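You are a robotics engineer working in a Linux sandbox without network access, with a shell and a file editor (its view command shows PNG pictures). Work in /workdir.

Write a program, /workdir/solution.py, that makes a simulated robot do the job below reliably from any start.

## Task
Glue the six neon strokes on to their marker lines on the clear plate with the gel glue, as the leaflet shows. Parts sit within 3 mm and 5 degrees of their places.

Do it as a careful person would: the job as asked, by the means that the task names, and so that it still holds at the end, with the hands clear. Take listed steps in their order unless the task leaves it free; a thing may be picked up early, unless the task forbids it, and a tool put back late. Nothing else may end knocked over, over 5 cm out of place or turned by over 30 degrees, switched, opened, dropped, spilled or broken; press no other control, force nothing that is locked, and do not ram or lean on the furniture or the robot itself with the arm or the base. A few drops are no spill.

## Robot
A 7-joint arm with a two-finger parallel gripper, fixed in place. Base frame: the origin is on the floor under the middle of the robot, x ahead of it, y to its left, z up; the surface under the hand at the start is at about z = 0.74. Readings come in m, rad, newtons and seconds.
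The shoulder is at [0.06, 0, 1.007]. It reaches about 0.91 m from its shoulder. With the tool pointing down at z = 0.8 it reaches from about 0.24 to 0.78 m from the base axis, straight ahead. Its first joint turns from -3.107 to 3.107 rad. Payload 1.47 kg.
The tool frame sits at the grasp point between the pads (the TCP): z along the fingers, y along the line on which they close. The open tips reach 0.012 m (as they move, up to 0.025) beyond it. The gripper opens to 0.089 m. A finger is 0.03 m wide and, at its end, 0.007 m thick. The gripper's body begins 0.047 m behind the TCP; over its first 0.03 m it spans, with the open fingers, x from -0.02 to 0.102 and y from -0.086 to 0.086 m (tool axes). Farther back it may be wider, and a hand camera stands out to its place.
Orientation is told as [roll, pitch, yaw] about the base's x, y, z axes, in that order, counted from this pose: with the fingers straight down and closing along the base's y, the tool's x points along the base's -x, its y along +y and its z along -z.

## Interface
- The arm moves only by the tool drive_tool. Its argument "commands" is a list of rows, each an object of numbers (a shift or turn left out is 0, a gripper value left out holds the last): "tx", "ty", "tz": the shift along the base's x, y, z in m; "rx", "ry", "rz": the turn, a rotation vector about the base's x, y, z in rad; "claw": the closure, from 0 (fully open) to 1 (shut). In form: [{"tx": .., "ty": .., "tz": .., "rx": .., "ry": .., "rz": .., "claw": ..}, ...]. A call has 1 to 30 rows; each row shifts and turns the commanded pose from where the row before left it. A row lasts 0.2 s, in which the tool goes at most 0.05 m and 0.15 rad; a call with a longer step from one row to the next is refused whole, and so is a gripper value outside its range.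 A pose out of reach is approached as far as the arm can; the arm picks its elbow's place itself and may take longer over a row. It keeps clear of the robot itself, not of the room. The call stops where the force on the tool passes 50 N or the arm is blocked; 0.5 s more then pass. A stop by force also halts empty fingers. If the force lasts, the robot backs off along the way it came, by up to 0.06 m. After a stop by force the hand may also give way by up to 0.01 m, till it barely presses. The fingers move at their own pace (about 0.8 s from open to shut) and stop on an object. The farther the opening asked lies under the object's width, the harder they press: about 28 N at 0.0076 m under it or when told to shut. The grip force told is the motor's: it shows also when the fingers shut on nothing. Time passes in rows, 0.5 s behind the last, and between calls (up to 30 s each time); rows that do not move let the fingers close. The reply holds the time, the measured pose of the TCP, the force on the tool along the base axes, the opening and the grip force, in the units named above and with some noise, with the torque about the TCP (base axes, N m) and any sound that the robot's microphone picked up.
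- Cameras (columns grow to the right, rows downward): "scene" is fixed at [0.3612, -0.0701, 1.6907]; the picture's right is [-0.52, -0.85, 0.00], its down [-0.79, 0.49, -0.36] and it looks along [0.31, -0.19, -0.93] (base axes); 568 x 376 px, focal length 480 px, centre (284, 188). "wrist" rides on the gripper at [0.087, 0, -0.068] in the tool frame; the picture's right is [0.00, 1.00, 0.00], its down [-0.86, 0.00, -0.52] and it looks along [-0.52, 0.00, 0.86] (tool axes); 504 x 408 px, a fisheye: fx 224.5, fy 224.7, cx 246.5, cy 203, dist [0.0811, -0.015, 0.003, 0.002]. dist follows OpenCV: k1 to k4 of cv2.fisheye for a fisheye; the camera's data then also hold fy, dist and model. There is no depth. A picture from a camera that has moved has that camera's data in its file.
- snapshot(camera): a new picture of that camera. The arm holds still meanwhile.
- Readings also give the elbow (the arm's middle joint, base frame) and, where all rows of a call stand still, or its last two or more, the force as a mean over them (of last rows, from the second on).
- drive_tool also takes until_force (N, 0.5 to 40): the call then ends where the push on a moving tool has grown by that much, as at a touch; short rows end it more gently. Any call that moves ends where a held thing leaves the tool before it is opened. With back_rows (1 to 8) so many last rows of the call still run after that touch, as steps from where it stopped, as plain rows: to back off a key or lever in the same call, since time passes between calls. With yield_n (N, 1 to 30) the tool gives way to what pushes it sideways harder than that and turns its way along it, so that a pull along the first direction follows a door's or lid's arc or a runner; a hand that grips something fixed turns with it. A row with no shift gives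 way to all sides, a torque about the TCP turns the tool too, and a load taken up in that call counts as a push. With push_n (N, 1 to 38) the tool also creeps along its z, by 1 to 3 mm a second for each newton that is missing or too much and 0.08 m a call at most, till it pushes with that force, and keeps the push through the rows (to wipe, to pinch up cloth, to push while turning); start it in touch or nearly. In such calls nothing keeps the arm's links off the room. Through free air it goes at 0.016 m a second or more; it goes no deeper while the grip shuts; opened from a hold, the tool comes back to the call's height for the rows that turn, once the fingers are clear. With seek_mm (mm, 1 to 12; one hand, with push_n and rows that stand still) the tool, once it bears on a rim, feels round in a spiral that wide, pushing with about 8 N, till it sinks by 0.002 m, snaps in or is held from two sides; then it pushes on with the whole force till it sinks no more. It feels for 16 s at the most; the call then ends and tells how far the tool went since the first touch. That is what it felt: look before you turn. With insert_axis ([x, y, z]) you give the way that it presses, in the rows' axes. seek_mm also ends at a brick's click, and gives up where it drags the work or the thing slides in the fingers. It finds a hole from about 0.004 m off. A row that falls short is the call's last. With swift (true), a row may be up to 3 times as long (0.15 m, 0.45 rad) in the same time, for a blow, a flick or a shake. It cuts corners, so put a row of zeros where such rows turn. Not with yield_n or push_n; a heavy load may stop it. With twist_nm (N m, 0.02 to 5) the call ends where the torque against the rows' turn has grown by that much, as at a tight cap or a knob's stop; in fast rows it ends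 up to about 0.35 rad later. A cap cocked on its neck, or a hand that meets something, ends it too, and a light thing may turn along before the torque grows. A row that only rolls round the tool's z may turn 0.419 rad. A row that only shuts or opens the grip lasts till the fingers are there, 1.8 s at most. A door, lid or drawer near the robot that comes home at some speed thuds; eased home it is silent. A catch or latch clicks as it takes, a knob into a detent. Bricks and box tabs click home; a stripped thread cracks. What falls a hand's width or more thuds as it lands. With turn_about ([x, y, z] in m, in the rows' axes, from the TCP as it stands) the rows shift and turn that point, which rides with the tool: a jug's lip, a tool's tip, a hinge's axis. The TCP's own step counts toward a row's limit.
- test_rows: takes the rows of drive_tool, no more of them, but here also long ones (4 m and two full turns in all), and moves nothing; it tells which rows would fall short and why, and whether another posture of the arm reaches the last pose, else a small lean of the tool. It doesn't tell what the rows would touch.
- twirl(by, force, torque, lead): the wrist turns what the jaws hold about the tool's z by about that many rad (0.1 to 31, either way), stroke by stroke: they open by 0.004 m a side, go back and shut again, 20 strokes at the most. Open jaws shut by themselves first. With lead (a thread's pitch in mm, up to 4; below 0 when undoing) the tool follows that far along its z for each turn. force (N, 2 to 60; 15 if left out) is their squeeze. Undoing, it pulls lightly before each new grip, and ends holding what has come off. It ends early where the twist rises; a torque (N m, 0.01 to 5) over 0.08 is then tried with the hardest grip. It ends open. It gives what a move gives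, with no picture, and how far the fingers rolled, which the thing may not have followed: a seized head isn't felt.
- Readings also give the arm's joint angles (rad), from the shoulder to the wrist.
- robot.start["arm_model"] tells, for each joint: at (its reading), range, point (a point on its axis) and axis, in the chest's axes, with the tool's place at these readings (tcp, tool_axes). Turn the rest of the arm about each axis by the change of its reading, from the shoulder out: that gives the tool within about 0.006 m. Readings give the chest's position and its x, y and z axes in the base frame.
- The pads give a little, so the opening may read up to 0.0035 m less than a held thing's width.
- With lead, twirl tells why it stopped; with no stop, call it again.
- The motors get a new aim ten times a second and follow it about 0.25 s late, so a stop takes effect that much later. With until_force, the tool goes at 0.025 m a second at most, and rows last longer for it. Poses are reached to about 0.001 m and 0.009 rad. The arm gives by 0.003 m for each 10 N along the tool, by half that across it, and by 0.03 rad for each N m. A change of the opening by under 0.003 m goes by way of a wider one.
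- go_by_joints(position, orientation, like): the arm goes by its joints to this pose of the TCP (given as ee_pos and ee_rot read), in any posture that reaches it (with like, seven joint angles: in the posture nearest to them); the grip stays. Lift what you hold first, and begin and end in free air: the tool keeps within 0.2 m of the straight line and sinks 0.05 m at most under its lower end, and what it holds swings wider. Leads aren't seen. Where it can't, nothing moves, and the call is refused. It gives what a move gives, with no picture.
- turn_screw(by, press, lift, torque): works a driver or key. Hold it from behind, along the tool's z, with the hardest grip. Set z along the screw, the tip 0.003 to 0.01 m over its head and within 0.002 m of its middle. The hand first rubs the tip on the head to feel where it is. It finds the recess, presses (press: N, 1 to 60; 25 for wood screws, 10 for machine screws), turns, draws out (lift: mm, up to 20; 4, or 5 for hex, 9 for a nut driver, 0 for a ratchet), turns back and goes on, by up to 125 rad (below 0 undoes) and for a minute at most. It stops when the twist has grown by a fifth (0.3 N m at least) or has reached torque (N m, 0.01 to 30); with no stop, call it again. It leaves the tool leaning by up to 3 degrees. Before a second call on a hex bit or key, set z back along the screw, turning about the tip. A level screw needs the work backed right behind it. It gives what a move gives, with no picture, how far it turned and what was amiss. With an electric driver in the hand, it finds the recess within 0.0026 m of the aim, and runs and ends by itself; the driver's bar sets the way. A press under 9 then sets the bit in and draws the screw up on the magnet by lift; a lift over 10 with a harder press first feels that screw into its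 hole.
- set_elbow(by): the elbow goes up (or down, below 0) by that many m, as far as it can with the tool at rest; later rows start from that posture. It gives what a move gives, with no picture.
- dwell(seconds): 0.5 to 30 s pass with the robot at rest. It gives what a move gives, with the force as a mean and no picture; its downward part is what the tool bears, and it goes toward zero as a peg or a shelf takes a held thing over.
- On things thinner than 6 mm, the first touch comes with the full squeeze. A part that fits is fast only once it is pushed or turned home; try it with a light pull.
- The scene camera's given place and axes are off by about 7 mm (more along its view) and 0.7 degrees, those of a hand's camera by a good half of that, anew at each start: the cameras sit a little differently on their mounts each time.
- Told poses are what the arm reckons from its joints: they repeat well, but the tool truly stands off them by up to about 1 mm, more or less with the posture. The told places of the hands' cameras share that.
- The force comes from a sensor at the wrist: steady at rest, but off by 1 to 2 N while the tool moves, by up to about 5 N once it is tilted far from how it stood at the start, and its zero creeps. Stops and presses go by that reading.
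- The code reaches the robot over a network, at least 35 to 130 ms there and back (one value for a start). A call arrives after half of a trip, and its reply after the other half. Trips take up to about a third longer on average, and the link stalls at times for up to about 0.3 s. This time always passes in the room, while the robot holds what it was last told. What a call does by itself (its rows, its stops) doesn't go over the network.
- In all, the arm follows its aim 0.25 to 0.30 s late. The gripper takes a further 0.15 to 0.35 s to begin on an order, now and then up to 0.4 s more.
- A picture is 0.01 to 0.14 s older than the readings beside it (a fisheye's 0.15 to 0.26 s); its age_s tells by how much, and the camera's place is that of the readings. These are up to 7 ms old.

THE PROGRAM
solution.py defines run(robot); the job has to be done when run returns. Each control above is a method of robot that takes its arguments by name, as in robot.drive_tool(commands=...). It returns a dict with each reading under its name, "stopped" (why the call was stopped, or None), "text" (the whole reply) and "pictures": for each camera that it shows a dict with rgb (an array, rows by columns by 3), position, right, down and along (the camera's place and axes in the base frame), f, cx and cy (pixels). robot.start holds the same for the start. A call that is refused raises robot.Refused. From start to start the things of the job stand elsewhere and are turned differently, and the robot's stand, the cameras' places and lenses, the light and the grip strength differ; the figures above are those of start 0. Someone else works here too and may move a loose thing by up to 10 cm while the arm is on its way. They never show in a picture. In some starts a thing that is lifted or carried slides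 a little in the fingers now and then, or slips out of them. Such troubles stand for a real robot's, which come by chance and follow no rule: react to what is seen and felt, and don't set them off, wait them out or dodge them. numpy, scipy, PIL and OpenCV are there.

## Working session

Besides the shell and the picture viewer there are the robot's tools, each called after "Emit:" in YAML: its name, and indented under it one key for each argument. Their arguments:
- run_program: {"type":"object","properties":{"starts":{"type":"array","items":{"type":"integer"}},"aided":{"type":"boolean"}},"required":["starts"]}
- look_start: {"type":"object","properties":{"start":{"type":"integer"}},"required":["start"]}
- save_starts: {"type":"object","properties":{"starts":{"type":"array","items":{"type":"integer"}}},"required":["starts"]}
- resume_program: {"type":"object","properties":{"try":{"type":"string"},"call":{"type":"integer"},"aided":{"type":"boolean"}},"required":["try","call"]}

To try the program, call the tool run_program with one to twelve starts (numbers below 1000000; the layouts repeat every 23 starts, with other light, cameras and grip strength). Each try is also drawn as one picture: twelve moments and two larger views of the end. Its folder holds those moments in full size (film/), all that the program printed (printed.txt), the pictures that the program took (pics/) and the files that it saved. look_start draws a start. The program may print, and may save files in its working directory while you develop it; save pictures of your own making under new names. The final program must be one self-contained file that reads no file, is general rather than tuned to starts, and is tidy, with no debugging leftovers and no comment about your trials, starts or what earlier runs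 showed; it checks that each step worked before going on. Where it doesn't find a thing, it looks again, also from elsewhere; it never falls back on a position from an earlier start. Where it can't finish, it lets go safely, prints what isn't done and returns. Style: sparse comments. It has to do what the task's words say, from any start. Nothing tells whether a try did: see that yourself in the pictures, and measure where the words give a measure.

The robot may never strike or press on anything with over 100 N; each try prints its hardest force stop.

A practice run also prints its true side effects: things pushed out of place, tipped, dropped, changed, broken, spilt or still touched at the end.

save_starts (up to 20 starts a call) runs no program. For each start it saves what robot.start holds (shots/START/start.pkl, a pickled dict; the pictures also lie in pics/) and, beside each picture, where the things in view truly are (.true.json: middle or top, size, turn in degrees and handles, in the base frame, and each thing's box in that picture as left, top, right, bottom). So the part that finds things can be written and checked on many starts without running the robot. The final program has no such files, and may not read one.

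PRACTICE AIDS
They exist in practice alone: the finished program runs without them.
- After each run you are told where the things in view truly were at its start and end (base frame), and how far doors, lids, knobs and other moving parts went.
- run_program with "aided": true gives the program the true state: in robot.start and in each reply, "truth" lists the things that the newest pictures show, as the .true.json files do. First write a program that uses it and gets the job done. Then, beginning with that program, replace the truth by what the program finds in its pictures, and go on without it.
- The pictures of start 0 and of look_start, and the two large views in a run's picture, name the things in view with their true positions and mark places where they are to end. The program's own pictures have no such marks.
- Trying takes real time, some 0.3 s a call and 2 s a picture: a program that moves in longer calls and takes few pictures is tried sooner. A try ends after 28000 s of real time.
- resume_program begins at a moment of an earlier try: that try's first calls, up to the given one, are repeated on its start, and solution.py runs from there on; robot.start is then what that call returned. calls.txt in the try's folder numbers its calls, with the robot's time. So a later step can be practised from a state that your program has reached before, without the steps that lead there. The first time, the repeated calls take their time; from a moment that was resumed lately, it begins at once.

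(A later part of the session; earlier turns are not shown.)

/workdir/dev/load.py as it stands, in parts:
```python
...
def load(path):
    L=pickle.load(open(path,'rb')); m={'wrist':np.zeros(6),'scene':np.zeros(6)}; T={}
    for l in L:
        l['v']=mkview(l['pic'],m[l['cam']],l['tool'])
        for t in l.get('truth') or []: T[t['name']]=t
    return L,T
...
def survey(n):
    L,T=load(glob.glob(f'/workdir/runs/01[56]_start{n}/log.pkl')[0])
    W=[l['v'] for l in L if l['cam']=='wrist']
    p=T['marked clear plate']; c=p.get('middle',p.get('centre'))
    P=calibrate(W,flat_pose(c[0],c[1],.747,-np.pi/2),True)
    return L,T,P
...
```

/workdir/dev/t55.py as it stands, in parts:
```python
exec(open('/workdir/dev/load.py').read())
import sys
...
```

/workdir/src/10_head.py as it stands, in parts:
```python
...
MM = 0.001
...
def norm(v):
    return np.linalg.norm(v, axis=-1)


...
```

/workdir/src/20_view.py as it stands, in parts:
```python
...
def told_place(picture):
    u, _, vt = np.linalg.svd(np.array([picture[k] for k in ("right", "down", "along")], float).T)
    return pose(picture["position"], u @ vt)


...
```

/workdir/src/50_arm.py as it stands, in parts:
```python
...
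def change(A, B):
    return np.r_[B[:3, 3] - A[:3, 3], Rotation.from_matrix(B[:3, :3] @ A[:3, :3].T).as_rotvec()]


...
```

View /tmp/a.png

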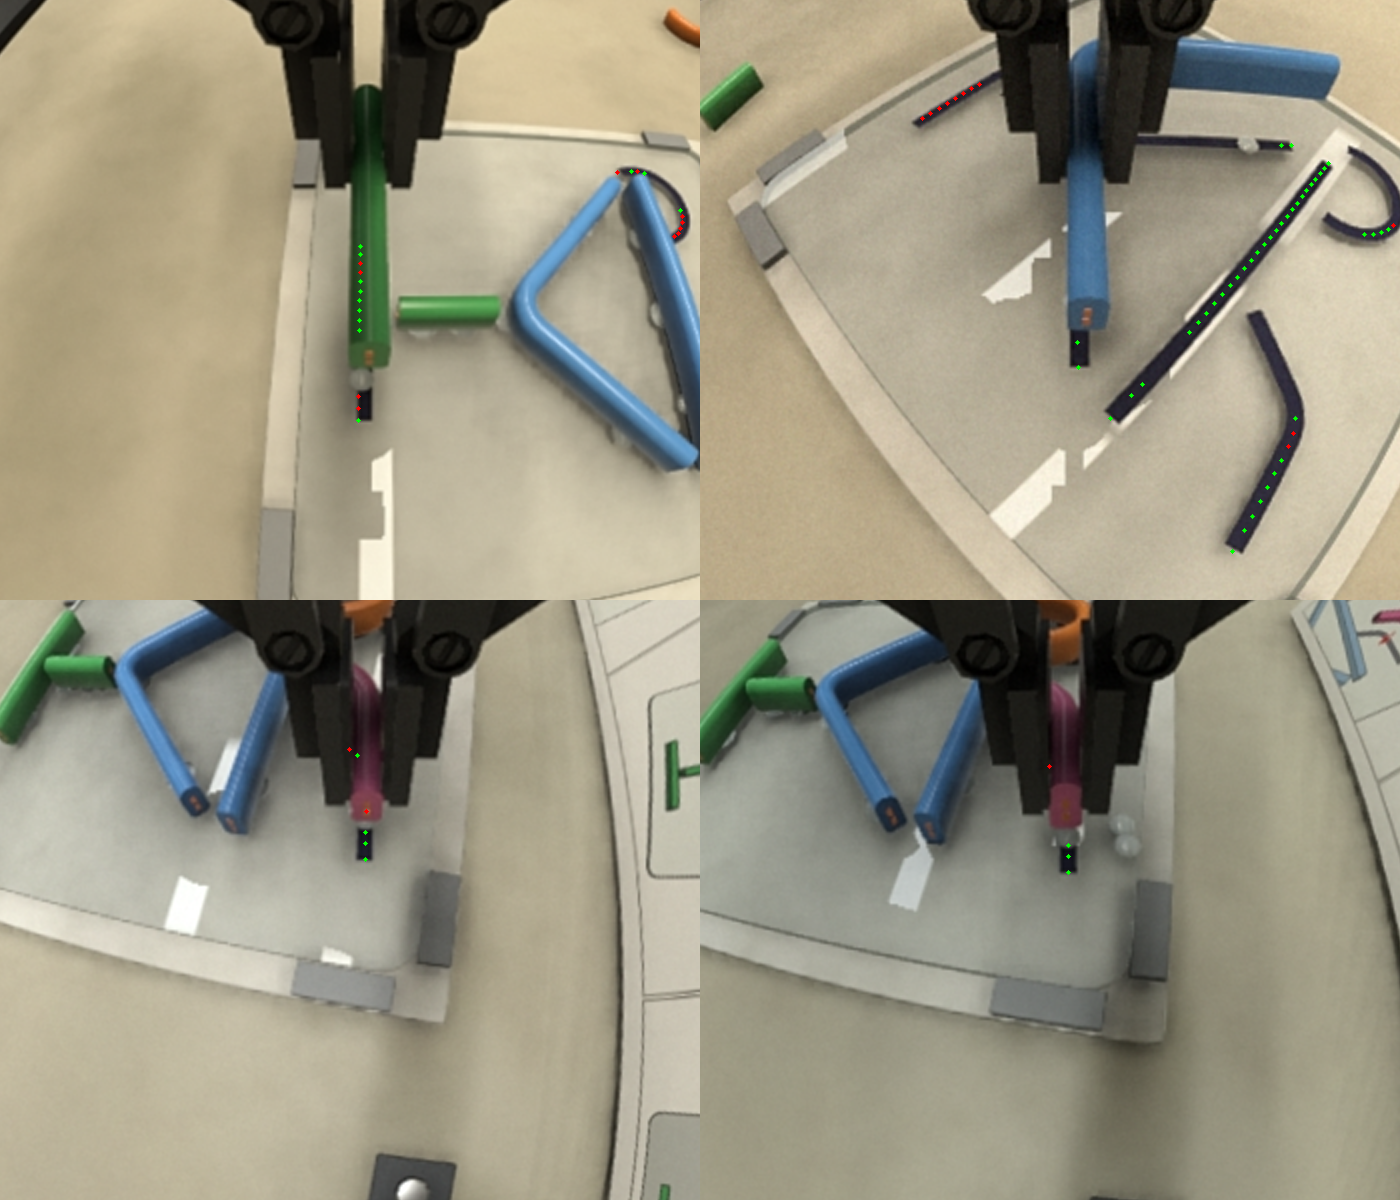

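```bash
cd /workdir; cat > dev/t56.py <<'E'
exec(open('/workdir/dev/load.py').read())
import os
D=[]
for d in sorted(glob.glob('/workdir/runs/03[02]_*')):
    if not os.path.exists(d+'/log.pkl'): continue
    L=pickle.load(open(d+'/log.pkl','rb'))
    for i,l in enumerate(L):
        if l['cam']!='wrist' or 'told' not in l: continue
        e=change(l['told'],told_place(l['pic'])); D.append((norm(e[:3])*1000,norm(e[3:])*1000))
        if norm(e[:3])>.6*MM or (d.endswith('032_start16') and i==61): print(d[14:],i,l['held'],(e*1000).round(1),l['pic'].get('age_s'))
print(len(D),np.percentile(D,[50,90,99],axis=0)); print({k:v for k,v in L[20]['pic'].items() if k!='rgb'})
E
python3 dev/t56.py; grep -n "" runs/032_start16/calls.txt | awk '$0 ~ /39[3-9]\.|40[0-2]\./' | cut -c1-220 | head -12
```

```text
030_start11 1 None [-0.8  0.6  0.3  0.7 -0.3 -1.3] 0.181
030_start11 2 None [-1.3  0.3  0.3  0.4  0.4  0.2] 0.204
030_start11 5 None [-0.6  0.2  0.4  0.  -0.9 -1.4] 0.207
030_start11 7 None [-2.1 -0.9  0.1  1.5  0.4 -0.9] 0.181
030_start11 8 None [-2.1 -2.  -0.1  0.5  1.  -0.5] 0.201
030_start11 9 None [ 0.3 -2.3  0.2 -0.5  0.6 -1.6] 0.207
030_start11 10 None [-2.1 -1.4  0.4  1.1 -0.6 -0.4] 0.187
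030_start11 12 glue bottle [-0.5  0.4  0.6 -1.6 -1.3 -0.7] 0.203
030_start11 13 glue bottle [-0.7  0.2  0.4 -0.6 -1.2 -1.1] 0.185
030_start11 14 glue bottle [-0.7  0.2  0.3 -0.6 -0.6 -0.5] 0.18
030_start11 16 None [-2.2 -1.5 -0.2  2.2 -0.3 -0.1] 0.194
030_start11 17 blue vee [-0.6 -1.9 -0.   0.9  0.6  0. ] 0.186
030_start11 20 None [-0.8  0.1  0.1  1.   0.3 -0.9] 0.202
030_start11 21 None [-1.1  0.5  0.3  0.5 -1.9 -1.6] 0.195
030_start11 25 None [-2.3 -0.8  0.   1.4  0.  -2.3] 0.186
030_start11 26 None [-0.1 -2.1  0.2  1.1  1.8 -1.8] 0.198
030_start11 28 None [-1.6 -2.2 -0.1  1.5  1.1 -0.3] 0.206
030_start11 29 blue vee [-0.4 -2.6  0.2  0.1  1.6 -1.5] 0.201
030_start11 32 None [-0.9  0.5  0.2 -0.3 -0.9  1.3] 0.208
030_start11 33 None [-1.2  0.4  0.4 -0.4 -2.  -1.6] 0.201
030_start11 36 None [-1.   0.8 -0.  -0.1 -0.9 -0.5] 0.178
030_start11 37 None [-2.4 -1.   0.   0.7  0.4 -1. ] 0.208
030_start11 38 None [-0.3 -2.2  0.   0.2  0.7 -0.3] 0.177
030_start11 40 None [-0.6  0.7 -0.1  1.1 -0.7 -0.2] 0.198
030_start11 41 None [-0.7  0.1  0.1  0.3 -1.   0.2] 0.194
030_start11 43 glue bottle [-0.5  0.3  0.4  0.1 -0.2 -2.2] 0.204
030_start11 44 glue bottle [-0.5  0.3  0.3 -0.4 -0.3 -1.8] 0.206
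030_start11 46 None [-0.6 -2.7 -0.   1.5  1.1 -0.3] 0.18
030_start11 47 blue vee [-0.4 -2.2 -0.1 -0.1  1.  -0.7] 0.209
030_start11 48 None [-0.6 -2.4  0.3  1.3  1.9 -0.6] 0.202
030_start11 49 None [ 0.4 -0.8 -0.1 -0.3  0.4  0.5] 0.193
030_start11 50 None [ 0.2 -0.5  0.5 -0.2  0.8 -1.1] 0.187
030_start11 51 glue bottle [ 0.8 -0.6  0.5  0.   0.9 -1.4] 0.183
030_start11 52 glue bottle [-0.4 -0.3 -0.6  0.3  1.2 -0.3] 0.185
030_start11 56 None [-1.2  0.4 -0.1  0.1 -0.2 -1.6] 0.189
030_start11 60 None [-2.5 -1.   0.5  1.2 -1.3 -1.7] 0.187
030_start11 61 None [-0.6 -2.6  0.   0.9  0.2 -0. ] 0.199
030_start11 62 None [ 0.3 -0.5  0.1 -0.6  0.7 -1.2] 0.183
030_start11 63 None [-2.  -0.   0.1 -0.  -0.6 -0.2] 0.186
030_start11 64 glue bottle [ 0.3 -1.9  0.   0.4  0.1 -1.2] 0.18
030_start11 66 None [ 0.1 -2.2 -0.1  0.6  1.5 -0.7] 0.179
030_start11 67 None [-2.2 -0.7 -0.1  2.6 -0.4  0.7] 0.178
030_start11 68 None [-0.8  0.5  0.1 -0.3 -0.4  0.4] 0.199
030_start11 69 None [-1.9 -0.1 -0.3  1.1  0.3 -1. ] 0.2
030_start11 70 glue bottle [-1.   0.4  0.3 -0.5 -0.1 -1.4] 0.179
030_start11 71 None [ 0.2 -0.6 -0.1 -1.  -0.6 -0.1] 0.205
030_start11 72 None [ 0.2 -0.5  0.8 -1.8 -0.3 -1.3] 0.185
030_start11 73 glue bottle [ 0.1 -0.5  0.4 -0.2 -0.1 -0.8] 0.204
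030_start11 76 glue bottle [ 0.2 -0.7  0.3 -1.3 -0.4 -0.1] 0.201
030_start11 77 None [-2.6 -1.3  0.2  1.3 -0.3 -3.4] 0.185
030_start11 78 long blue stroke [-2.2 -0.2  0.1  1.7  0.1  0.1] 0.192
030_start11 79 None [-2.  -0.3  0.1  0.4  0.3  0.2] 0.19
030_start11 80 None [-1.9 -2.3 -0.2  2.2  0.7 -0.3] 0.209
030_start11 82 glue bottle [ 0.2 -0.6  0.2 -0.2  0.3 -1.4] 0.198
030_start11 85 glue bottle [ 0.  -0.5  0.9  0.3  0.5  0.1] 0.193
030_start11 86 None [-1.9 -2.4 -0.1  1.7  0.4 -0.5] 0.184
030_start11 87 short green stroke [-1.3 -2.1  0.   2.1  1.2 -2.6] 0.2
030_start11 88 None [-1.4 -2.1 -0.   0.2  0.7 -0.5] 0.177
030_start11 89 None [-0.9  0.6  0.1  0.2 -0.5 -1.3] 0.203
030_start11 93 glue bottle [-0.8 -0.2  0.4 -0.7  0.3 -0.7] 0.196
030_start11 94 glue bottle [-0.5  0.3  0.3  0.9  0.2 -0.8] 0.202
030_start11 95 None [-1.1 -0.1  0.4  1.1 -1.1 -0.8] 0.187
030_start11 96 long green stroke [-2.4 -0.2  0.   0.4 -1.6 -0.4] 0.2
030_start11 97 None [-2.3 -0.1  0.   0.  -0.7 -0.9] 0.202
030_start11 98 None [-1.4 -2.5  0.8  1.3  0.7 -0.4] 0.186
030_start11 100 glue bottle [-0.6 -0.3  0.3 -0.5 -0.3 -0.6] 0.181
030_start11 102 glue bottle [-0.5  0.5  0.1 -0.5  0.3 -1.4] 0.202
030_start11 104 None [-1.4 -2.4  1.7  1.6 -2.1 -0.4] 0.191
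030_start11 105 orange curl [-1.8 -3.5  0.4  1.6  0.4 -1.6] 0.199
030_start11 107 None [ 0.3 -0.6  0.   0.3 -0.7 -0.6] 0.187
030_start11 108 None [-0.7  0.3 -0.2  1.1 -1.  -0.8] 0.184
030_start11 109 None [-1.2  0.2  0.1  0.1 -0.3 -1.1] 0.177
030_start11 110 None [-0.5  0.3  0.1  0.1 -0.5 -0.7] 0.189
030_start11 112 None [-2.1 -0.2  0.   1.2 -1.  -0.1] 0.188
030_start11 113 None [-1.6 -2.1  0.2 -0.1 -0.5 -0.7] 0.186
030_start11 114 None [ 0.7 -1.1 -0.  -0.2  0.5 -1.6] 0.208
030_start11 116 None [ 0.6 -0.5  0.7  2.  -0.1  0.6] 0.199
030_start11 118 None [-0.8  0.3  0.  -0.5 -0.4 -1.2] 0.194
030_start11 119 None [-1.   0.1  0.4  0.1 -1.8 -0.3] 0.187
030_start11 122 None [-2.2 -0.2 -0.   0.2 -0.7 -0.2] 0.199
030_start11 123 None [-1.8 -1.6 -0.1  1.5 -0.3 -0.7] 0.207
030_start11 124 None [ 0.2 -0.8  0.4  0.5  1.5  0. ] 0.186
030_start11 125 None [-1.1  0.3  0.1 -0.1 -0.6  0.2] 0.203
030_start11 126 None [ 0.5 -1.6 -0.2  0.2  1.2 -0.1] 0.197
030_start11 128 None [-1.   0.5  0.2  0.3  0.5 -2.1] 0.178
030_start11 129 None [-1.1  0.3  0.1  0.1 -1.3 -1. ] 0.191
030_start11 130 None [-1.3  0.1 -0.1 -0.6 -0.4 -1.9] 0.196
030_start11 132 None [-2.2 -0.5 -0.3  1.5 -0.   0.3] 0.186
030_start11 133 None [-1.9 -1.9 -0.   0.8  0.9 -0.3] 0.184
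030_start11 134 None [ 0.7 -1.2  0.4  0.3  0.7 -0.1] 0.206
030_start11 135 None [-0.8  0.4  0.1  0.1 -0.8 -1.2] 0.194
030_start11 137 None [-1.6 -0.1 -0.   0.6  0.4 -1.3] 0.184
030_start11 138 None [-1.7 -0.3  0.2  1.4 -0.9 -0.7] 0.2
030_start11 139 None [-1.4  0.3  0.3 -0.7 -1.3 -0.7] 0.203
030_start11 140 None [-0.8  0.2  0.4 -0.8 -0.4 -0.5] 0.201
030_start11 141 None [-1.4  0.6  0.   0.4 -1.9 -1.9] 0.194
030_start11 142 None [-2.6 -1.1  0.3  1.6 -0.9 -1.2] 0.189
030_start11 143 None [ 0.3 -2.1  0.2 -0.5  1.8 -1.4] 0.178
030_start11 145 None [ 0.7 -1.  -0.3 -1.2  2.1 -0.1] 0.182
030_start11 149 None [ 0.2 -0.9  0.2 -0.4  0.9 -0.3] 0.199
030_start11 151 None [ 0.3 -1.9  0.1  0.5  0.9 -0.4] 0.192
030_start11 152 None [-2.3 -0.9  0.2  1.7 -1.1 -0.2] 0.198
030_start11 153 None [-1.   0.   0.   1.8 -0.2  0.2] 0.206
030_start11 154 None [-1.   0.1  0.1  1.9 -0.2  1. ] 0.178
030_start11 157 None [-0.7  0.1  0.2  1.   1.1 -1. ] 0.182
030_start11 158 None [-1.2  0.3 -0.1  1.8 -1.4 -1.3] 0.185
030_start11 161 None [-1.2  0.3  0.4  0.6  0.1 -1. ] 0.181
030_start11 162 None [-2.4 -0.6 -0.2  1.4 -0.2 -0.3] 0.199
030_start11 163 None [-0.1 -2.   0.   0.3  0.   0.7] 0.201
030_start11 165 None [-0.7  0.2  0.1 -0.2 -0.5 -0.3] 0.189
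030_start11 166 None [-1.4 -0.2  0.3  1.  -0.7 -1.8] 0.208
030_start11 167 None [-1.7 -0.2  0.3  0.1 -0.9 -0.9] 0.188
030_start11 168 None [-1.5  0.5  0.4 -0.4 -0.9 -1.6] 0.183
030_start11 170 None [-0.9  0.1 -0.  -1.  -0.4 -1. ] 0.182
030_start11 171 None [-2.5 -1.1 -0.3  2.6 -0.1 -1.4] 0.209
030_start11 172 None [ 0.1 -2.3  0.2  0.9  1.  -0.9] 0.201
030_start11 174 None [ 0.8 -0.9  0.4  0.1  1.8 -0.1] 0.182
030_start11 178 None [ 0.2 -0.9  0.9 -2.1 -0.6 -1.2] 0.186
030_start11 180 None [ 0.2 -1.8  0.1 -0.5  0.9  0.4] 0.191
030_start11 181 None [-2.1 -1.1  0.2  0.9  1.  -0.3] 0.193
030_start11 182 None [-1.1  0.4  0.2  0.8 -0.6  0.4] 0.181
030_start11 183 None [-1.1  0.4  0.2  0.8 -0.6  0.7] 0.189
030_start11 186 None [-0.6  0.3  0.1  0.1 -0.9  0.2] 0.209
030_start11 187 None [-1.1  0.3  0.3  0.  -2.6 -1.6] 0.189
030_start11 188 None [-0.4  0.5 -0.1 -0.1 -0.5 -0.6] 0.198
030_start11 190 None [-0.9  0.3  0.2  0.1 -0.9 -0.7] 0.192
030_start11 191 None [-2.6 -1.1 -0.   0.9  0.9 -1.4] 0.2
030_start11 192 None [ 0.4 -2.1 -0.  -0.3  1.8 -0.8] 0.202
030_start11 194 None [-0.6  0.3  0.3 -0.6 -1.5 -0.8] 0.19
030_start11 195 None [-2.  -0.1 -0.2  1.2 -1.2  0.1] 0.196
030_start11 196 None [-2.1  0.   0.7 -0.1 -1.4 -1.8] 0.202
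030_start11 197 None [-1.   0.2  0.4 -0.3 -0.2 -0.9] 0.188
030_start11 198 None [-0.8  0.3 -0.  -0.9 -0.4 -0.6] 0.198
030_start11 199 None [-1.2  0.2  0.1  1.4 -0.5 -0.3] 0.178
030_start11 200 None [-2.1 -1.2  0.4  1.7  0.6 -1.3] 0.186
030_start11 201 None [ 0.3 -1.8 -0.1 -1.   1.6 -1.1] 0.194
030_start11 203 None [ 0.5 -1.  -0.  -0.7  1.1 -0.3] 0.195
030_start11 206 None [ 0.3 -0.3  0.6 -0.9  1.1 -0.3] 0.191
030_start11 207 None [ 0.5 -0.5  0.8 -1.9 -0.8 -0.4] 0.179
030_start11 209 None [ 0.2 -1.9 -0.2 -0.1  2.  -0.1] 0.193
030_start11 210 None [-2.2 -1.2  0.1  2.4 -0.8 -0.4] 0.205
030_start11 211 None [-1.2  0.4 -0.1  1.  -0.3 -0.8] 0.179
030_start11 212 None [-1.2  0.4 -0.1  1.1 -0.1 -0. ] 0.187
030_start11 216 None [-1.   0.6  0.4  0.2 -3.  -2.3] 0.177
030_start11 219 None [-1.1  0.3 -0.1  0.4 -1.4 -0.8] 0.186
030_start11 220 None [-2.3 -1.3  0.3  1.3  0.4 -0.9] 0.194
030_start11 221 None [ 0.3 -2.2  0.2 -0.7  1.8 -1.5] 0.206
030_start11 224 None [-1.4  0.1  0.1  1.  -0.9 -0.9] 0.18
030_start11 225 None [-2.1 -0.   0.6  1.5 -1.6 -0.2] 0.206
030_start11 226 None [-1.2  0.1  0.4 -0.8 -0.3 -1.1] 0.201
030_start11 227 None [-0.9  0.4  0.3 -0.4 -1.4 -1.5] 0.198
030_start11 228 None [-1.2  0.4  0.5  0.1 -1.7 -2.2] 0.179
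030_start11 229 None [-2.1 -1.3  0.3  0.5 -0.1 -0.4] 0.177
030_start11 230 None [ 0.3 -1.9 -0.1 -0.5  1.8 -0.4] 0.189
030_start11 232 None [ 0.4 -1.4  0.1  0.3  0.3 -0.1] 0.195
030_start11 235 None [ 0.3 -0.3  0.7  0.4  0.5 -0.5] 0.198
030_start11 236 None [ 0.  -0.9  0.1 -0.8  0.5 -0.7] 0.182
030_start11 237 None [ 0.3 -0.5 -0.   0.5  0.8  0.4] 0.184
030_start11 238 None [ 0.1 -2.2 -0.1  0.2  0.4 -1. ] 0.206
030_start11 239 None [-2.4 -1.2  0.1  0.6 -0.1 -0.2] 0.185
030_start11 240 None [-1.   0.5 -0.   1.7 -0.5 -0.6] 0.2
030_start11 241 None [-1.   0.5 -0.   1.7 -0.5 -0.1] 0.189
030_start11 244 None [-0.7  0.2  0.1 -0.2 -0.7 -1.9] 0.195
030_start11 245 None [-1.2  0.3 -0.   0.4  0.6 -1.7] 0.202
030_start11 246 None [-0.5  0.9 -0.1 -1.8 -0.3 -1.5] 0.197
030_start11 248 None [-2.3  0.  -0.5 -0.8 -0.1 -0.8] 0.185
030_start11 249 None [-1.8 -2.3  0.1  1.3  0.1 -0.9] 0.189
030_start11 250 None [ 0.3 -1.  -0.1 -0.2  1.5 -0.3] 0.201
030_start11 251 None [-1.   0.5  0.1 -0.4  0.6 -0.8] 0.199
030_start11 252 None [-0.5  0.6  0.1 -0.9 -0.   0.5] 0.187
030_start11 253 None [-1.9  0.  -0.2  1.2 -1.1 -0.1] 0.206
030_start11 254 None [-1.9 -0.2  0.2  2.4 -1.4 -0.2] 0.19
030_start11 255 None [-1.1  0.3  0.2  0.7 -1.2 -0.2] 0.195
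030_start11 256 None [-0.8  0.3  0.2 -0.4  0.1 -1.6] 0.192
030_start11 257 None [-1.2  0.6  0.4  0.9 -1.5 -2.1] 0.209
030_start11 258 None [-1.9 -1.  -0.2  1.   1.1 -0.5] 0.207
030_start11 259 None [ 0.4 -1.8 -0.1 -0.2  1.7 -1. ] 0.192
030_start11 261 None [ 1.  -0.7  0.2 -0.5  0.8 -0.4] 0.196
030_start11 265 None [ 0.7 -0.7  0.4 -0.7  0.9 -0.3] 0.177
030_start11 266 None [ 0.4 -0.5  0.  -0.5  0.1 -0.6] 0.2
030_start11 267 None [ 0.1 -1.8 -0.1 -0.9  1.2  0.8] 0.208
030_start11 268 None [-2.4 -1.4  0.1  2.   0.3 -1. ] 0.187
030_start11 269 None [-1.1  0.2  0.2  0.5 -0.9 -0.4] 0.184
030_start11 270 None [-1.   0.1  0.3  0.6 -1.   0.4] 0.202
030_start11 273 None [-1.   0.1 -0.2  0.2 -1.  -0.7] 0.18
030_start11 274 None [-1.1  0.4  0.7  0.4 -1.7 -0.9] 0.193
030_start11 275 None [-1.   0.3  1.1 -0.6 -1.2 -1.4] 0.181
030_start11 277 None [-1.5 -0.2 -0.   1.1 -0.3  0. ] 0.179
030_start11 278 None [-1.9 -1.8  0.   0.3  2.1 -1.6] 0.187
030_start11 279 None [ 0.2 -0.9 -0.5 -0.3  0.8 -1.3] 0.199
030_start11 280 None [-0.9  0.1 -0.1  1.2 -1.4 -0.5] 0.197
030_start11 281 None [-0.2  0.7  0.2 -0.7 -0.6 -0.5] 0.177
030_start11 282 None [-1.8  0.1  0.1  1.1 -1.3 -2.1] 0.207
030_start11 283 None [-1.7 -0.2  0.8  0.6 -2.  -0.9] 0.203
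030_start11 284 None [-1.3 -0.1  0.3  0.3  0.   0.7] 0.198
030_start11 285 None [-0.7  0.3  0.3 -0.9 -0.7  0.4] 0.189
030_start11 286 None [-1.3  0.1  0.1  0.8 -0.6 -0.9] 0.187
030_start11 287 None [-2.5 -1.3  0.   1.9 -0.2 -1.2] 0.205
030_start11 288 None [ 0.1 -2.1  0.4  1.1  1.   0. ] 0.204
030_start11 290 None [ 0.4 -1.2  0.   0.8  0.5 -0. ] 0.185
030_start11 294 None [ 0.2 -0.9  0.5 -0.7  1.2 -0.4] 0.197
030_start11 295 None [ 0.4 -0.5 -0.   0.1  0.7  0.5] 0.199
030_start11 296 None [-0.1 -2.3 -0.2 -0.3  0.7 -0.7] 0.184
030_start11 297 None [-2.2 -1.3 -0.   1.7  0.8  0.4] 0.196
030_start11 298 None [-1.2  0.4  0.1  1.2 -0.  -0.9] 0.208
030_start11 299 None [-1.1  0.3  0.1  1.3  0.  -0.2] 0.183
030_start11 303 None [-1.2  0.2  0.4  0.3 -2.  -0.3] 0.197
030_start11 306 None [-1.   0.   0.3  0.9 -2.  -1. ] 0.196
030_start11 307 None [-2.3 -0.8  0.1  1.2 -0.7  0.4] 0.18
030_start11 308 None [ 0.2 -2.1  0.1  0.8  1.9 -0.8] 0.182
030_start11 311 None [-1.7 -0.1 -0.1  1.1 -1.1 -1.8] 0.19
030_start11 312 None [-1.9 -0.2  0.6  1.4 -1.3 -1.3] 0.193
030_start11 313 None [-1.   0.4  0.8 -0.1 -0.1 -0.2] 0.188
030_start11 314 None [-0.5  0.5 -0.   0.3  0.1 -0.3] 0.183
030_start11 315 None [-0.9  0.3  0.2 -0.1 -0.5 -1.5] 0.206
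030_start11 316 None [-2.4 -0.9  0.   0.8  0.1 -1.7] 0.194
030_start11 317 None [ 0.1 -1.8 -0.  -0.7  0.7 -0.4] 0.196
030_start11 319 None [ 0.8 -1.2 -0.  -0.8  0.1 -0.9] 0.193
030_start11 321 None [-0.2  0.4  0.5 -1.1  1.5 -1.2] 0.203
030_start11 323 None [ 0.4 -0.8  0.4 -1.6  1.2 -0.8] 0.187
030_start11 324 None [ 0.3 -0.6  0.2 -0.7 -0.2 -0.1] 0.206
030_start11 325 None [ 0.1 -1.9  0.1  1.1  0.9 -0.1] 0.204
030_start11 326 None [-2.1 -1.1 -0.3  0.9  0.9 -0. ] 0.206
030_start11 327 None [-1.   0.1  0.2 -0.1  0.8  0.7] 0.204
030_start11 328 None [-1.   0.   0.2 -0.1  0.8  1.4] 0.199
030_start14 0 None [ 0.4  0.6 -0.1 -0.8  0.9 -0. ] 0.163
030_start14 1 None [-1.2  1.   0.1  0.7  1.4 -2.1] 0.163
030_start14 2 None [-1.3  0.7  0.6  2.1  1.8 -0.8] 0.17
030_start14 3 None [-0.6  1.   0.3  1.8  0.2 -1.5] 0.164
030_start14 4 None [ 0.3  0.7  0.3 -0.3  0.2  0.1] 0.168
030_start14 5 None [-0.5  0.7  0.7  0.9  1.1 -0.9] 0.162
030_start14 6 None [-0.5  1.2 -0.  -0.6 -0.3 -1.4] 0.165
030_start14 7 None [-2.9  0.  -0.1  1.6  2.2 -1.5] 0.158
030_start14 8 None [-2.1 -1.6 -0.  -1.2  3.6 -0.4] 0.156
030_start14 9 None [ 0.1 -2.2  0.  -3.2  1.8 -1. ] 0.178
030_start14 10 None [-1.1 -2.5  0.1 -1.5  3.2 -0.7] 0.179
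030_start14 11 None [ 0.4  0.2  0.5 -1.2 -0.  -2.1] 0.156
030_start14 14 glue bottle [ 0.   0.   0.6  0.3  0.3 -0.2] 0.169
030_start14 15 glue bottle [ 0.2  0.1  0.6  0.7  0.  -1.7] 0.155
030_start14 16 None [-1.4 -2.2  0.2 -1.6  2.8  0.3] 0.177
030_start14 17 blue vee [-1.   1.   0.1  1.3  0.1 -1.6] 0.163
030_start14 18 None [-0.9  1.1  0.3  1.   0.6 -1.4] 0.178
030_start14 21 None [-1.3  1.1  0.4  0.5  1.  -1.2] 0.18
030_start14 22 None [-1.7  0.2  0.9  2.4  1.3 -1.5] 0.177
030_start14 23 None [-0.7  0.7  0.1  0.1 -0.3 -0. ] 0.171
030_start14 24 None [ 0.4  0.4  0.3  0.3 -1.1 -0.9] 0.176
030_start14 25 None [-0.6  0.8  0.2  1.3  0.3 -2.1] 0.154
030_start14 26 None [-2.7 -0.2  0.3  0.5  2.8 -2.2] 0.154
030_start14 27 None [-0.6 -2.2  0.3 -1.3  1.5 -2.4] 0.181
030_start14 29 None [-1.  -2.1 -0.2 -1.2  4.2 -1.2] 0.155
030_start14 30 None [-0.1 -2.  -0.2 -2.   3.  -1.1] 0.153
030_start14 32 glue bottle [ 0.4 -0.1  0.6  0.1 -0.1 -1.2] 0.175
030_start14 33 glue bottle [ 0.1  0.2  0.7  0.9 -0.8 -0.7] 0.169
< truncated lines 254-1173 >
...-0.2  0.5 -1.1 -0.2] 0.189
032_start17 12 glue bottle [-1.   0.4 -0.2  2.   0.3  1.5] 0.216
032_start17 13 glue bottle [-1.   0.2 -0.2 -0.7 -0.6  1.2] 0.203
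032_start17 14 glue bottle [-1.   0.   0.2  1.2 -0.3  1.6] 0.184
032_start17 15 glue bottle [-1.2  0.3  0.1  0.9 -0.3  0.5] 0.203
032_start17 16 None [-1.2  1.4 -0.1 -1.1 -1.2  1.8] 0.196
032_start17 17 blue vee [ 0.3  0.9 -0.  -0.3  0.8 -0.9] 0.194
032_start17 19 None [-0.4  2.  -0.1 -1.3 -1.1  0.7] 0.197
032_start17 20 None [-0.9  0.2  0.   1.   0.8  1.6] 0.21
032_start17 22 glue bottle [-0.3 -0.4  0.5 -0.2  0.3  3. ] 0.213
032_start17 23 glue bottle [-0.6  0.  -0.3  0.2 -0.  -0.1] 0.206
032_start17 24 glue bottle [-0.6  0.1 -0.2  0.4  0.3  1.1] 0.215
032_start17 25 None [-0.7  1.6 -0.5 -0.5 -0.5  0.6] 0.189
032_start17 26 long blue stroke [ 0.6  1.1 -0.1 -2.2  0.8 -0.2] 0.186
032_start17 27 None [ 0.8  1.4  0.2 -2.4  1.4 -0.1] 0.187
032_start17 28 None [ 0.6  1.6 -0.1 -2.5  0.7  1.1] 0.206
032_start17 30 glue bottle [-0.6 -0.1  0.1  0.2  1.7  0.5] 0.217
032_start17 31 glue bottle [-0.4 -0.5  0.2 -0.2  0.   4.8] 0.217
032_start17 33 glue bottle [-0.6  0.3  0.2 -0.2  1.   0.9] 0.185
032_start17 34 None [ 0.5  1.4 -0.1 -1.1 -0.3 -0.4] 0.204
032_start17 35 short green stroke [-0.4  1.6  0.3 -1.4 -1.3 -0.8] 0.199
032_start17 36 None [-0.4  1.8  0.4 -1.4 -1.3  0. ] 0.186
032_start17 37 None [-0.3  2.1  0.5 -2.1 -2.9  0.9] 0.187
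032_start17 38 None [ 0.3  2.1 -0.3 -3.3 -0.1 -0.9] 0.194
032_start17 39 long green stroke [-1.3  0.7 -0.1  0.5 -2.   0.7] 0.193
032_start17 40 None [-1.3  1.1 -0.2  1.2 -2.   0.8] 0.195
032_start17 41 None [-1.3  0.1  0.2  0.9 -0.8  1.5] 0.21
032_start17 42 glue bottle [-1.   0.4 -0.2 -0.3  0.2  1.1] 0.2
032_start17 43 glue bottle [-0.9  0.1  0.1  0.4  1.   0.3] 0.184
032_start17 44 glue bottle [-1.1 -0.  -0.   0.7 -0.1  1.3] 0.189
032_start17 45 glue bottle [-1.   0.3  0.5  1.1  0.4 -0.6] 0.195
032_start17 46 None [-1.3  1.1 -0.1  0.5 -1.6 -0.3] 0.188
032_start17 47 long green stroke [-1.2  0.6 -0.3  0.8 -1.6 -0.5] 0.202
032_start17 48 None [-1.4  0.8 -0.4  0.9 -0.7  1.1] 0.207
032_start17 49 None [-1.2  1.1 -0.2 -0.6 -2.   0.4] 0.206
032_start17 52 None [-0.6  0.3 -0.   0.1 -0.   1.1] 0.202
032_start17 53 glue bottle [-0.7 -0.1 -0.2 -0.  -0.4  1.6] 0.191
032_start17 56 glue bottle [-0.7  0.2  0.2  0.8  0.9  0.2] 0.194
032_start17 60 None [-0.9  1.4 -0.1 -0.6 -0.7  0.5] 0.208
032_start17 61 None [-1.1  0.  -0.3  0.  -1.1  0.4] 0.204
032_start17 62 glue bottle [-1.1  0.2 -0.  -0.1 -0.   2. ] 0.2
032_start17 63 glue bottle [-0.9  0.2  0.1 -0.4  0.5 -0.1] 0.214
032_start17 64 glue bottle [-1.2 -0.1 -0.   1.3 -0.7  1.5] 0.191
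032_start17 65 glue bottle [-1.1  0.6 -0.   1.   0.5 -0.4] 0.208
032_start17 67 pink hook [-1.4  0.6 -0.5  0.7 -0.5  1.6] 0.215
032_start17 68 None [-1.2  0.6  0.3  0.7 -1.3  0.8] 0.198
032_start17 69 None [ 0.3  1.1 -0.3 -2.9 -0.2 -0.4] 0.194
032_start17 70 None [-0.5  2.   0.  -2.5 -0.9 -0.1] 0.202
032_start17 71 None [-1.3  1.3  0.  -1.1 -2.7 -0.3] 0.21
032_start3 2 None [ 0.1 -0.5 -0.4  0.4 -0.1  1. ] 0.183
032_start3 4 None [ 0.2  0.4 -0.6 -0.1  0.3  1. ] 0.208
032_start3 7 None [ 0.7 -0.9 -0.3  0.1 -0.  -0.4] 0.186
032_start3 8 None [ 1.6 -0.4 -0.2  0.1 -1.1  0.4] 0.202
032_start3 9 None [1.4 0.7 0.1 1.7 0.1 0.9] 0.207
032_start3 10 None [ 1.2  0.4 -0.1  2.   0.5 -0.3] 0.208
032_start3 11 None [ 0.5  1.  -0.7  0.4  0.7 -0.9] 0.181
032_start3 12 glue bottle [ 0.2  0.9 -0.6 -0.3  1.1  0.5] 0.198
032_start3 13 glue bottle [ 0.4  0.4 -0.6 -0.2  0.7 -0.8] 0.203
032_start3 14 glue bottle [ 0.8  0.3 -0.7  0.   1.1 -0.4] 0.201
032_start3 15 glue bottle [ 0.7  0.6 -0.1  1.   2.1 -0.5] 0.183
032_start3 16 None [ 0.9 -1.  -0.2  0.7 -0.2  1. ] 0.183
032_start3 18 None [ 0.6 -0.6 -0.1 -0.2  0.1 -0.6] 0.19
032_start3 19 None [ 0.8 -0.7 -0.2 -1.3  0.1 -0.5] 0.208
032_start3 20 None [ 0.2  0.4 -0.5  0.2  0.1 -0.1] 0.191
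032_start3 21 glue bottle [ 0.3  0.5 -0.7  0.1  0.7 -0.1] 0.212
032_start3 22 glue bottle [ 0.2 -0.1 -0.8  0.2  0.1  0.7] 0.205
032_start3 25 None [ 1.3  0.6 -0.2  0.2 -0.2 -0.2] 0.2
032_start3 26 long blue stroke [ 1.2  0.6 -0.6  1.3  2.3  0. ] 0.189
032_start3 31 None [ 0.4 -0.1 -0.7 -0.5  1.1  1.4] 0.211
032_start3 32 None [ 0.3  0.5 -0.9  0.3 -0.2  1.4] 0.188
032_start3 33 None [ 0.3 -0.7 -0.2 -0.2  0.5  0.3] 0.187
032_start3 34 None [ 1.4 -0.8 -0.1 -0.1  0.3  0.4] 0.182
032_start3 35 None [ 1.6  0.6 -0.1  1.3 -0.5  0.2] 0.188
032_start3 37 None [ 1.  -0.9 -0.3  0.5  0.1  0.2] 0.186
032_start3 38 None [ 0.3  0.1 -0.7  0.1  0.5  1. ] 0.196
032_start3 40 glue bottle [ 0.4  0.2 -0.6  0.5  0.3 -0.3] 0.204
032_start3 41 glue bottle [-0.1  0.1 -0.8 -0.3  0.3  1.2] 0.196
032_start3 42 glue bottle [ 0.2  0.4 -0.5  0.4  0.5  0.6] 0.188
032_start3 43 None [1.2 0.7 0.1 2.1 1.  0.2] 0.194
032_start3 44 long blue stroke [ 1.1  0.8 -0.1  0.6  0.7 -0.7] 0.211
032_start3 45 None [ 1.2  0.7 -0.2  0.4  0.7 -0.9] 0.197
032_start3 46 None [ 1.4 -1.  -0.3  1.3 -1.3  0.6] 0.192
032_start3 47 None [ 0.2  0.  -0.6 -0.8  0.6 -0. ] 0.187
032_start3 48 glue bottle [ 0.4 -0.  -0.6  0.5  0.2  1.4] 0.205
032_start3 51 glue bottle [-0.1  0.2 -0.8 -1.1  0.2  1. ] 0.184
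032_start3 52 None [ 1.6 -0.8  0.  -0.3 -0.4  1. ] 0.193
032_start3 53 None [ 1.1 -1.  -0.2 -0.1 -0.9  0.6] 0.18
032_start3 55 None [ 1.4 -0.9 -0.4  1.8 -0.3  0.3] 0.211
032_start3 57 None [ 0.5 -0.5  0.1  1.6  0.4  1.1] 0.204
032_start3 58 None [ 0.3 -0.7 -0.5  0.1 -0.9  0.7] 0.197
032_start3 59 None [-0.   0.3 -0.6  0.6  0.7 -0.5] 0.19
032_start3 60 None [ 0.4  0.4 -0.6 -1.   0.4  0.3] 0.191
032_start3 61 None [ 0.4 -0.7 -0.1  0.9 -0.4 -0.4] 0.195
032_start3 62 None [ 1.4 -0.9 -0.5  1.2  0.2  0.6] 0.2
032_start3 63 None [ 1.3  0.8 -0.2  1.   0.4  0.1] 0.207
032_start3 64 None [ 0.5  0.4 -0.1  1.3  1.7  0.5] 0.202
032_start3 65 None [ 1.8 -0.7 -0.7  1.2 -0.5  1.5] 0.212
032_start3 66 short green stroke [ 1.1 -0.1  0.4  1.5 -0.8  2.4] 0.198
032_start3 67 None [ 0.9 -0.1  0.3  1.3  1.1  0. ] 0.203
032_start3 68 short green stroke [ 2.1  0.3 -0.7  0.8  0.4  1.1] 0.195
032_start3 69 None [ 1.9 -0.1 -0.1  1.4 -1.1  1.1] 0.185
032_start3 70 None [ 0.8  0.8 -0.5  0.3  0.8  0.1] 0.19
032_start3 71 glue bottle [ 0.4  0.5 -0.3  0.6  0.9 -0.5] 0.208
032_start3 72 glue bottle [ 0.6  0.6 -0.3  0.1  1.2  1.1] 0.213
032_start3 73 glue bottle [ 0.4  0.5 -0.5  0.5  1.2  0.8] 0.201
032_start3 74 glue bottle [ 0.5  0.5 -0.6  0.   1.2 -0.1] 0.183
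032_start3 75 None [ 2.1 -0.3 -0.3  1.5 -0.1  0.2] 0.212
032_start3 76 short green stroke [ 2.  -0.1  0.1  1.8  0.2 -0.1] 0.21
032_start3 77 None [ 2.  -0.1 -0.2  0.4 -0.1  1.3] 0.187
032_start3 78 None [ 0.7  0.7 -0.   0.6  2.3  0.2] 0.21
032_start3 79 long green stroke [ 0.8  0.7 -0.8  0.4 -0.2  0.7] 0.181
032_start3 80 None [ 0.8  0.6 -0.   1.   0.8  0.2] 0.186
032_start3 81 None [ 0.5  0.9 -1.1 -0.6  1.  -0.5] 0.188
032_start3 82 glue bottle [ 0.6  0.4 -0.4  0.3  1.3  0.2] 0.205
032_start3 83 glue bottle [ 0.4  0.5 -0.4  0.8  0.3  0.1] 0.211
032_start3 84 glue bottle [ 0.4  0.5 -0.8 -0.5  1.1 -0.7] 0.188
032_start3 85 glue bottle [ 0.2  0.6 -0.5  0.4  0.6  0.3] 0.204
032_start3 86 None [ 0.7  0.6 -0.3  0.6 -0.1  1.6] 0.189
032_start3 87 long green stroke [ 1.2  0.7 -0.1  1.5  0.5  0.7] 0.182
032_start3 88 None [ 1.   0.5 -0.2  0.5  0.6  0.5] 0.182
032_start3 89 None [ 0.5 -0.8 -0.2 -0.8 -0.5  1.4] 0.182
032_start3 91 glue bottle [ 0.2 -0.2 -0.5  0.9  0.5  0.5] 0.196
032_start3 93 glue bottle [ 0.1 -0.1 -0.6 -0.1  0.5  1.2] 0.196
032_start3 95 None [ 0.5 -0.9 -0.1  0.3  0.4 -0.2] 0.212
032_start3 96 orange curl [-1.2 -5.   0.5 -1.8 -0.9 -5.7] 0.212
032_start3 98 None [ 0.6  0.2 -0.4  0.3  0.7  0.4] 0.213
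032_start3 100 None [-0.1 -0.5 -0.6 -0.9  0.1 -0.6] 0.201
032_start3 102 None [ 0.4  0.4 -0.5 -0.4  1.   1. ] 0.205
032_start3 103 None [ 0.2 -0.5 -0.2  0.1  0.2  0.3] 0.213
032_start3 104 None [ 1.3 -1.3  0.   0.9 -1.2 -0. ] 0.185
032_start3 105 None [ 1.5  0.9  0.1  1.3  0.1 -0.3] 0.181
032_start3 107 None [ 0.4 -0.8 -0.4 -0.5 -0.1  1.6] 0.213
032_start3 108 None [-0.1  0.1 -0.7  0.9  0.8  0.1] 0.198
032_start3 110 glue bottle [ 0.3 -0.4 -0.5 -0.1  0.2  1.2] 0.182
032_start3 111 glue bottle [-0.  -0.1 -0.6 -0.5 -0.5 -0.1] 0.195
032_start3 112 glue bottle [-0.2 -0.1 -0.6 -0.9  0.7  0.5] 0.201
032_start3 114 None [ 0.5 -0.8 -0.1 -0.1  0.3 -0.9] 0.18
032_start3 115 orange curl [ 2.1 -0.1  0.1  0.6 -0.3 -0.3] 0.199
032_start3 116 None [ 1.8  0.4 -0.2  2.1 -0.3  1.2] 0.187
032_start3 117 None [ 1.9 -0.1 -0.2 -0.2 -1.   1.6] 0.184
032_start3 118 None [ 0.4  0.7 -0.7  0.2 -0.1  0.3] 0.194
032_start3 119 glue bottle [ 0.9  0.5 -0.6 -0.5  0.8 -0.5] 0.21
032_start3 121 glue bottle [ 0.5  0.5 -0.6 -0.   0.6  1.9] 0.203
032_start3 123 None [ 1.4 -0.6 -0.8  1.2 -0.3  1.1] 0.187
032_start3 124 pink hook [ 1.2 -1.2 -0.3  0.6 -0.1  0.9] 0.209
032_start3 125 None [ 1.2 -1.2  0.2  1.  -0.4  0.9] 0.197
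032_start3 126 None [ 1.1 -1.2 -0.3  1.1 -0.7  1.4] 0.201
032_start3 127 None [ 2.  -0.5 -0.5  1.7 -0.8  0.4] 0.186
032_start3 128 None [ 1.6  0.6 -0.3  0.2  0.3  0.6] 0.213
032_start8 0 None [-0.3 -0.7 -0.4  0.7  0.2 -1.3] 0.229
032_start8 1 None [-0.6  0.9 -0.1 -0.2  1.2 -1.4] 0.22
032_start8 2 None [-0.7  0.5 -0.1 -1.   0.4  0.1] 0.246
032_start8 7 None [-1.7  1.1 -0.3 -1.7  0.8 -0.3] 0.229
032_start8 8 None [-3.1 -0.2 -0.4 -2.7 -1.4 -0.4] 0.23
032_start8 9 None [-1.6 -1.5 -0.2 -0.8 -0.7  0.1] 0.222
032_start8 10 None [-1.7 -1.6 -0.6 -3.5 -2.1 -0.2] 0.216
032_start8 11 None [-0.5 -0.6  0.3 -0.1 -1.2 -0.2] 0.24
032_start8 12 glue bottle [-0.5 -0.7  0.2  0.8  0.3 -0.4] 0.224
032_start8 13 glue bottle [-0.4 -0.4  0.3 -0.8  0.8 -0.4] 0.242
032_start8 14 glue bottle [-0.6 -0.8  0.2 -0.7 -0.5  0.7] 0.248
032_start8 15 glue bottle [-0.7 -0.7  0.  -0.4 -0.4 -1.4] 0.219
032_start8 16 None [-1.6 -1.8 -0.2 -1.  -1.1 -1.1] 0.224
032_start8 17 blue vee [-0.6  1.  -0.1 -1.3  1.3 -0.7] 0.232
032_start8 21 None [-0.4  0.5  0.1 -0.8  0.5 -0.6] 0.232
032_start8 24 None [-0.5  0.3 -0.2  0.2  0.8 -1.8] 0.217
032_start8 25 None [-2.   0.8 -0.3 -1.  -0.4  0. ] 0.238
032_start8 26 None [-1.7 -1.3 -0.1 -1.2 -1.4 -1.4] 0.236
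032_start8 27 None [-0.3 -1.  -0.4 -1.4 -1.  -1.1] 0.248
032_start8 28 None [-1.7 -1.5  0.2 -0.7 -1.7  0.6] 0.236
032_start8 29 blue vee [-1.9  0.  -0.4 -0.6 -1.6  0.9] 0.23
032_start8 31 None [-0.3 -0.3 -0.5 -0.6  0.   0. ] 0.224
032_start8 33 None [-1.   0.6 -0.1 -1.9  0.   0. ] 0.235
032_start8 37 None [-1.8  1.  -0.1 -1.6  1.7 -0.8] 0.222
032_start8 38 None [-2.1 -1.4 -0.6 -1.1 -1.2 -0.5] 0.236
032_start8 39 None [-0.2 -0.5 -0.3  0.5 -0.1 -1.4] 0.248
032_start8 40 None [-1.9 -1.3 -0.6 -2.5 -1.4  0.9] 0.232
032_start8 41 blue vee [-2.2 -1.4 -0.1 -1.1 -0.7 -0.8] 0.231
032_start8 42 None [-0.7  0.8  0.1 -1.3  0.7  0.8] 0.221
032_start8 45 glue bottle [-0.3  0.9  0.4 -0.8  0.2 -1.7] 0.232
032_start8 47 glue bottle [-0.5  0.1  0.4 -0.  -0.  -0.3] 0.246
032_start8 48 None [-2.3 -1.4 -0.1 -1.6 -0.9 -0.5] 0.218
032_start8 49 blue vee [-2.5 -1.  -0.2 -1.2 -1.7  0.5] 0.243
032_start8 50 None [-2.1 -0.9 -0.3 -0.9 -0.8  0.9] 0.228
032_start8 51 None [-0.5 -1.4 -0.2  0.4 -1.8 -0.8] 0.218
032_start8 52 None [-0.6 -0.9  0.2  0.6 -0.9  0.5] 0.242
032_start8 53 glue bottle [-0.2 -0.7  0.2  0.2 -1.6 -0.8] 0.247
032_start8 55 glue bottle [-0.4 -0.4  0.2  0.3 -0.3 -0.3] 0.219
032_start8 56 glue bottle [-0.8 -1.   0.6  1.4 -0.3  0.2] 0.247
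032_start8 57 None [-2.1  0.8 -0.2 -0.7  0.5 -0. ] 0.244
032_start8 58 long blue stroke [-1.7  1.  -0.1 -2.7  0.5 -0.3] 0.238
032_start8 59 None [-1.3  0.8 -0.1 -1.5 -0.2  0.6] 0.216
032_start8 60 None [-0.6  0.2 -0.  -2.1  0.1  0.3] 0.216
032_start8 61 None [-0.3  0.   0.6 -1.3 -1.5  0.4] 0.244
032_start8 62 glue bottle [-0.4 -0.4  0.3  1.  -0.1  1.4] 0.221
032_start8 63 glue bottle [-0.3 -0.2  0.5 -1.   1.3 -0.6] 0.243
032_start8 64 glue bottle [-0.7  0.3  0.2 -0.8 -0.1 -0.6] 0.222
032_start8 65 glue bottle [-0.6 -0.   0.3 -0.2  0.1 -0.1] 0.217
032_start8 66 None [-2.5 -1.   0.2 -1.2 -2.6 -0.8] 0.246
032_start8 67 short green stroke [-2.5 -0.6 -0.7 -1.8 -0.3  0.2] 0.228
032_start8 68 None [-2.3 -0.1 -0.1 -1.5 -1.4  0.1] 0.218
032_start8 69 None [-2.3  0.5  0.1 -2.8 -0.8 -0.4] 0.222
032_start8 70 None [-0.3  0.1  0.6 -0.7 -0.3  0.1] 0.229
032_start8 71 glue bottle [-0.7  0.2  0.4 -0.8 -0.5 -0.9] 0.243
032_start8 72 glue bottle [-0.6  0.   0.2 -0.8  0.2  1.1] 0.221
032_start8 75 None [-0.3 -1.3 -0.2 -0.   0.4 -1.2] 0.219
032_start8 76 long green stroke [-1.1 -1.3 -0.2 -0.7 -1.4 -0.8] 0.237
032_start8 77 None [-0.8 -1.5  0.  -0.3 -0.7 -0.7] 0.248
032_start8 78 None [-2.  -0.6  0.2 -1.9 -3.  -0.6] 0.226
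032_start8 81 glue bottle [0.2 3.2 0.  0.3 2.1 4.2] 0.235
032_start8 84 None [-0.4  0.3 -0.5 -0.1  0.9 -0.4] 0.244
032_start8 85 None [-0.9  0.5  0.3  0.4 -0.8 -0.5] 0.223
032_start8 87 None [-0.3 -0.5  0.2 -0.1 -0.2 -0.1] 0.227
032_start8 89 None [-2.2  0.8 -0.1 -1.9  0.7 -1.3] 0.226
032_start8 90 None [-2.  -1.5 -0.2 -1.2 -1.3 -0.4] 0.227
032_start8 91 None [-0.1 -0.8 -0.1  1.1  0.  -1.9] 0.226
032_start8 92 None [-1.  -1.6 -0.5 -0.9 -1.2 -0.5] 0.224
032_start8 93 glue bottle [-1.3 -1.8 -0.4  0.  -1.3 -0.2] 0.23
032_start8 95 None [-1.6 -1.3 -0.2 -1.6 -1.4  0.7] 0.219
032_start8 96 None [-1.6  0.8  0.1 -2.8 -1.2  1.2] 0.23
032_start8 97 None [-0.6  0.6 -0.1 -0.6  1.  -0.7] 0.232
032_start8 98 None [-1.7  0.9 -1.4 -1.1 -0.7 -1.2] 0.236
032_start8 99 glue bottle [-0.7 -0.2  0.7 -0.9  1.5  0.9] 0.234
032_start8 100 None [-3.  -0.5 -0.4 -1.8 -0.7 -0.5] 0.23
032_start8 103 glue bottle [-0.5  0.2  0.4 -0.3  1.3  0.2] 0.238
032_start8 105 glue bottle [-0.1 -0.1  0.7 -1.   1.   0.3] 0.235
032_start8 106 None [-2.5 -0.3 -0.5 -2.3 -0.6 -0.6] 0.217
032_start8 108 None [-0.   0.3 -0.6 -0.6 -0.3 -0.1] 0.239
032_start8 109 None [-2.7 -0.1 -0.5 -2.  -1.  -1.2] 0.218
032_start8 110 None [-0.8 -0.6  0.4 -0.6 -2.1  0.8] 0.245
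032_start8 111 glue bottle [-0.6 -1.   0.3 -1.1  0.1  0.1] 0.245
032_start8 112 glue bottle [-0.5 -0.6  0.4 -0.  -0.4 -1. ] 0.227
032_start8 113 glue bottle [-0.4 -0.8  0.1 -0.1  0.5  1.4] 0.245
032_start8 114 glue bottle [-0.5 -0.6  0.1  0.3  0.1 -0.6] 0.247
032_start8 115 None [-2.5  0.  -0.2 -2.7 -0.6 -0.3] 0.227
032_start8 116 pink hook [-1.7  0.8 -0.3 -1.4 -0.2 -0.8] 0.223
032_start8 117 None [-1.7  1.3 -0.  -2.3  0.3 -0.4] 0.233
032_start8 118 None [-1.7  0.9 -0.1 -2.3  1.   0.3] 0.235
032_start8 119 None [-2.8 -0.1 -0.2 -1.4 -0.8 -1.4] 0.216
032_start8 120 None [-2.  -1.3  0.  -1.3 -1.5 -1.2] 0.238
1849 [[1.01 1.53]
 [2.4  2.75]
 [3.04 4.14]]
{'position': array([0.37, 0.02, 1.06]), 'right': array([-0.44,  0.9 ,  0.  ]), 'down': array([0.77, 0.37, 0.51]), 'along': array([ 0.46,  0.23, -0.86]), 'f': 224.5, 'cx': 246.5, 'cy': 203.0, 'fy': 224.7, 'dist': array([ 0.08, -0.01,  0.  ,  0.  ]), 'model': 'fisheye', 'age_s': 0.243}
276:276 393.5 s drive_tool
277:277 393.6 s test_rows
278:278 397.2 s drive_tool
279:279 397.2 s snapshot
280:280 398.1 s drive_tool
281:281 399.4 s drive_tool
282:282 400.6 s drive_tool
283:283 401.8 s drive_tool
284:284 401.9 s snapshot
980:980 1393.3 s drive_tool
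981:981 1393.5 s test_rows
982:982 1400.0 s drive_tool
```

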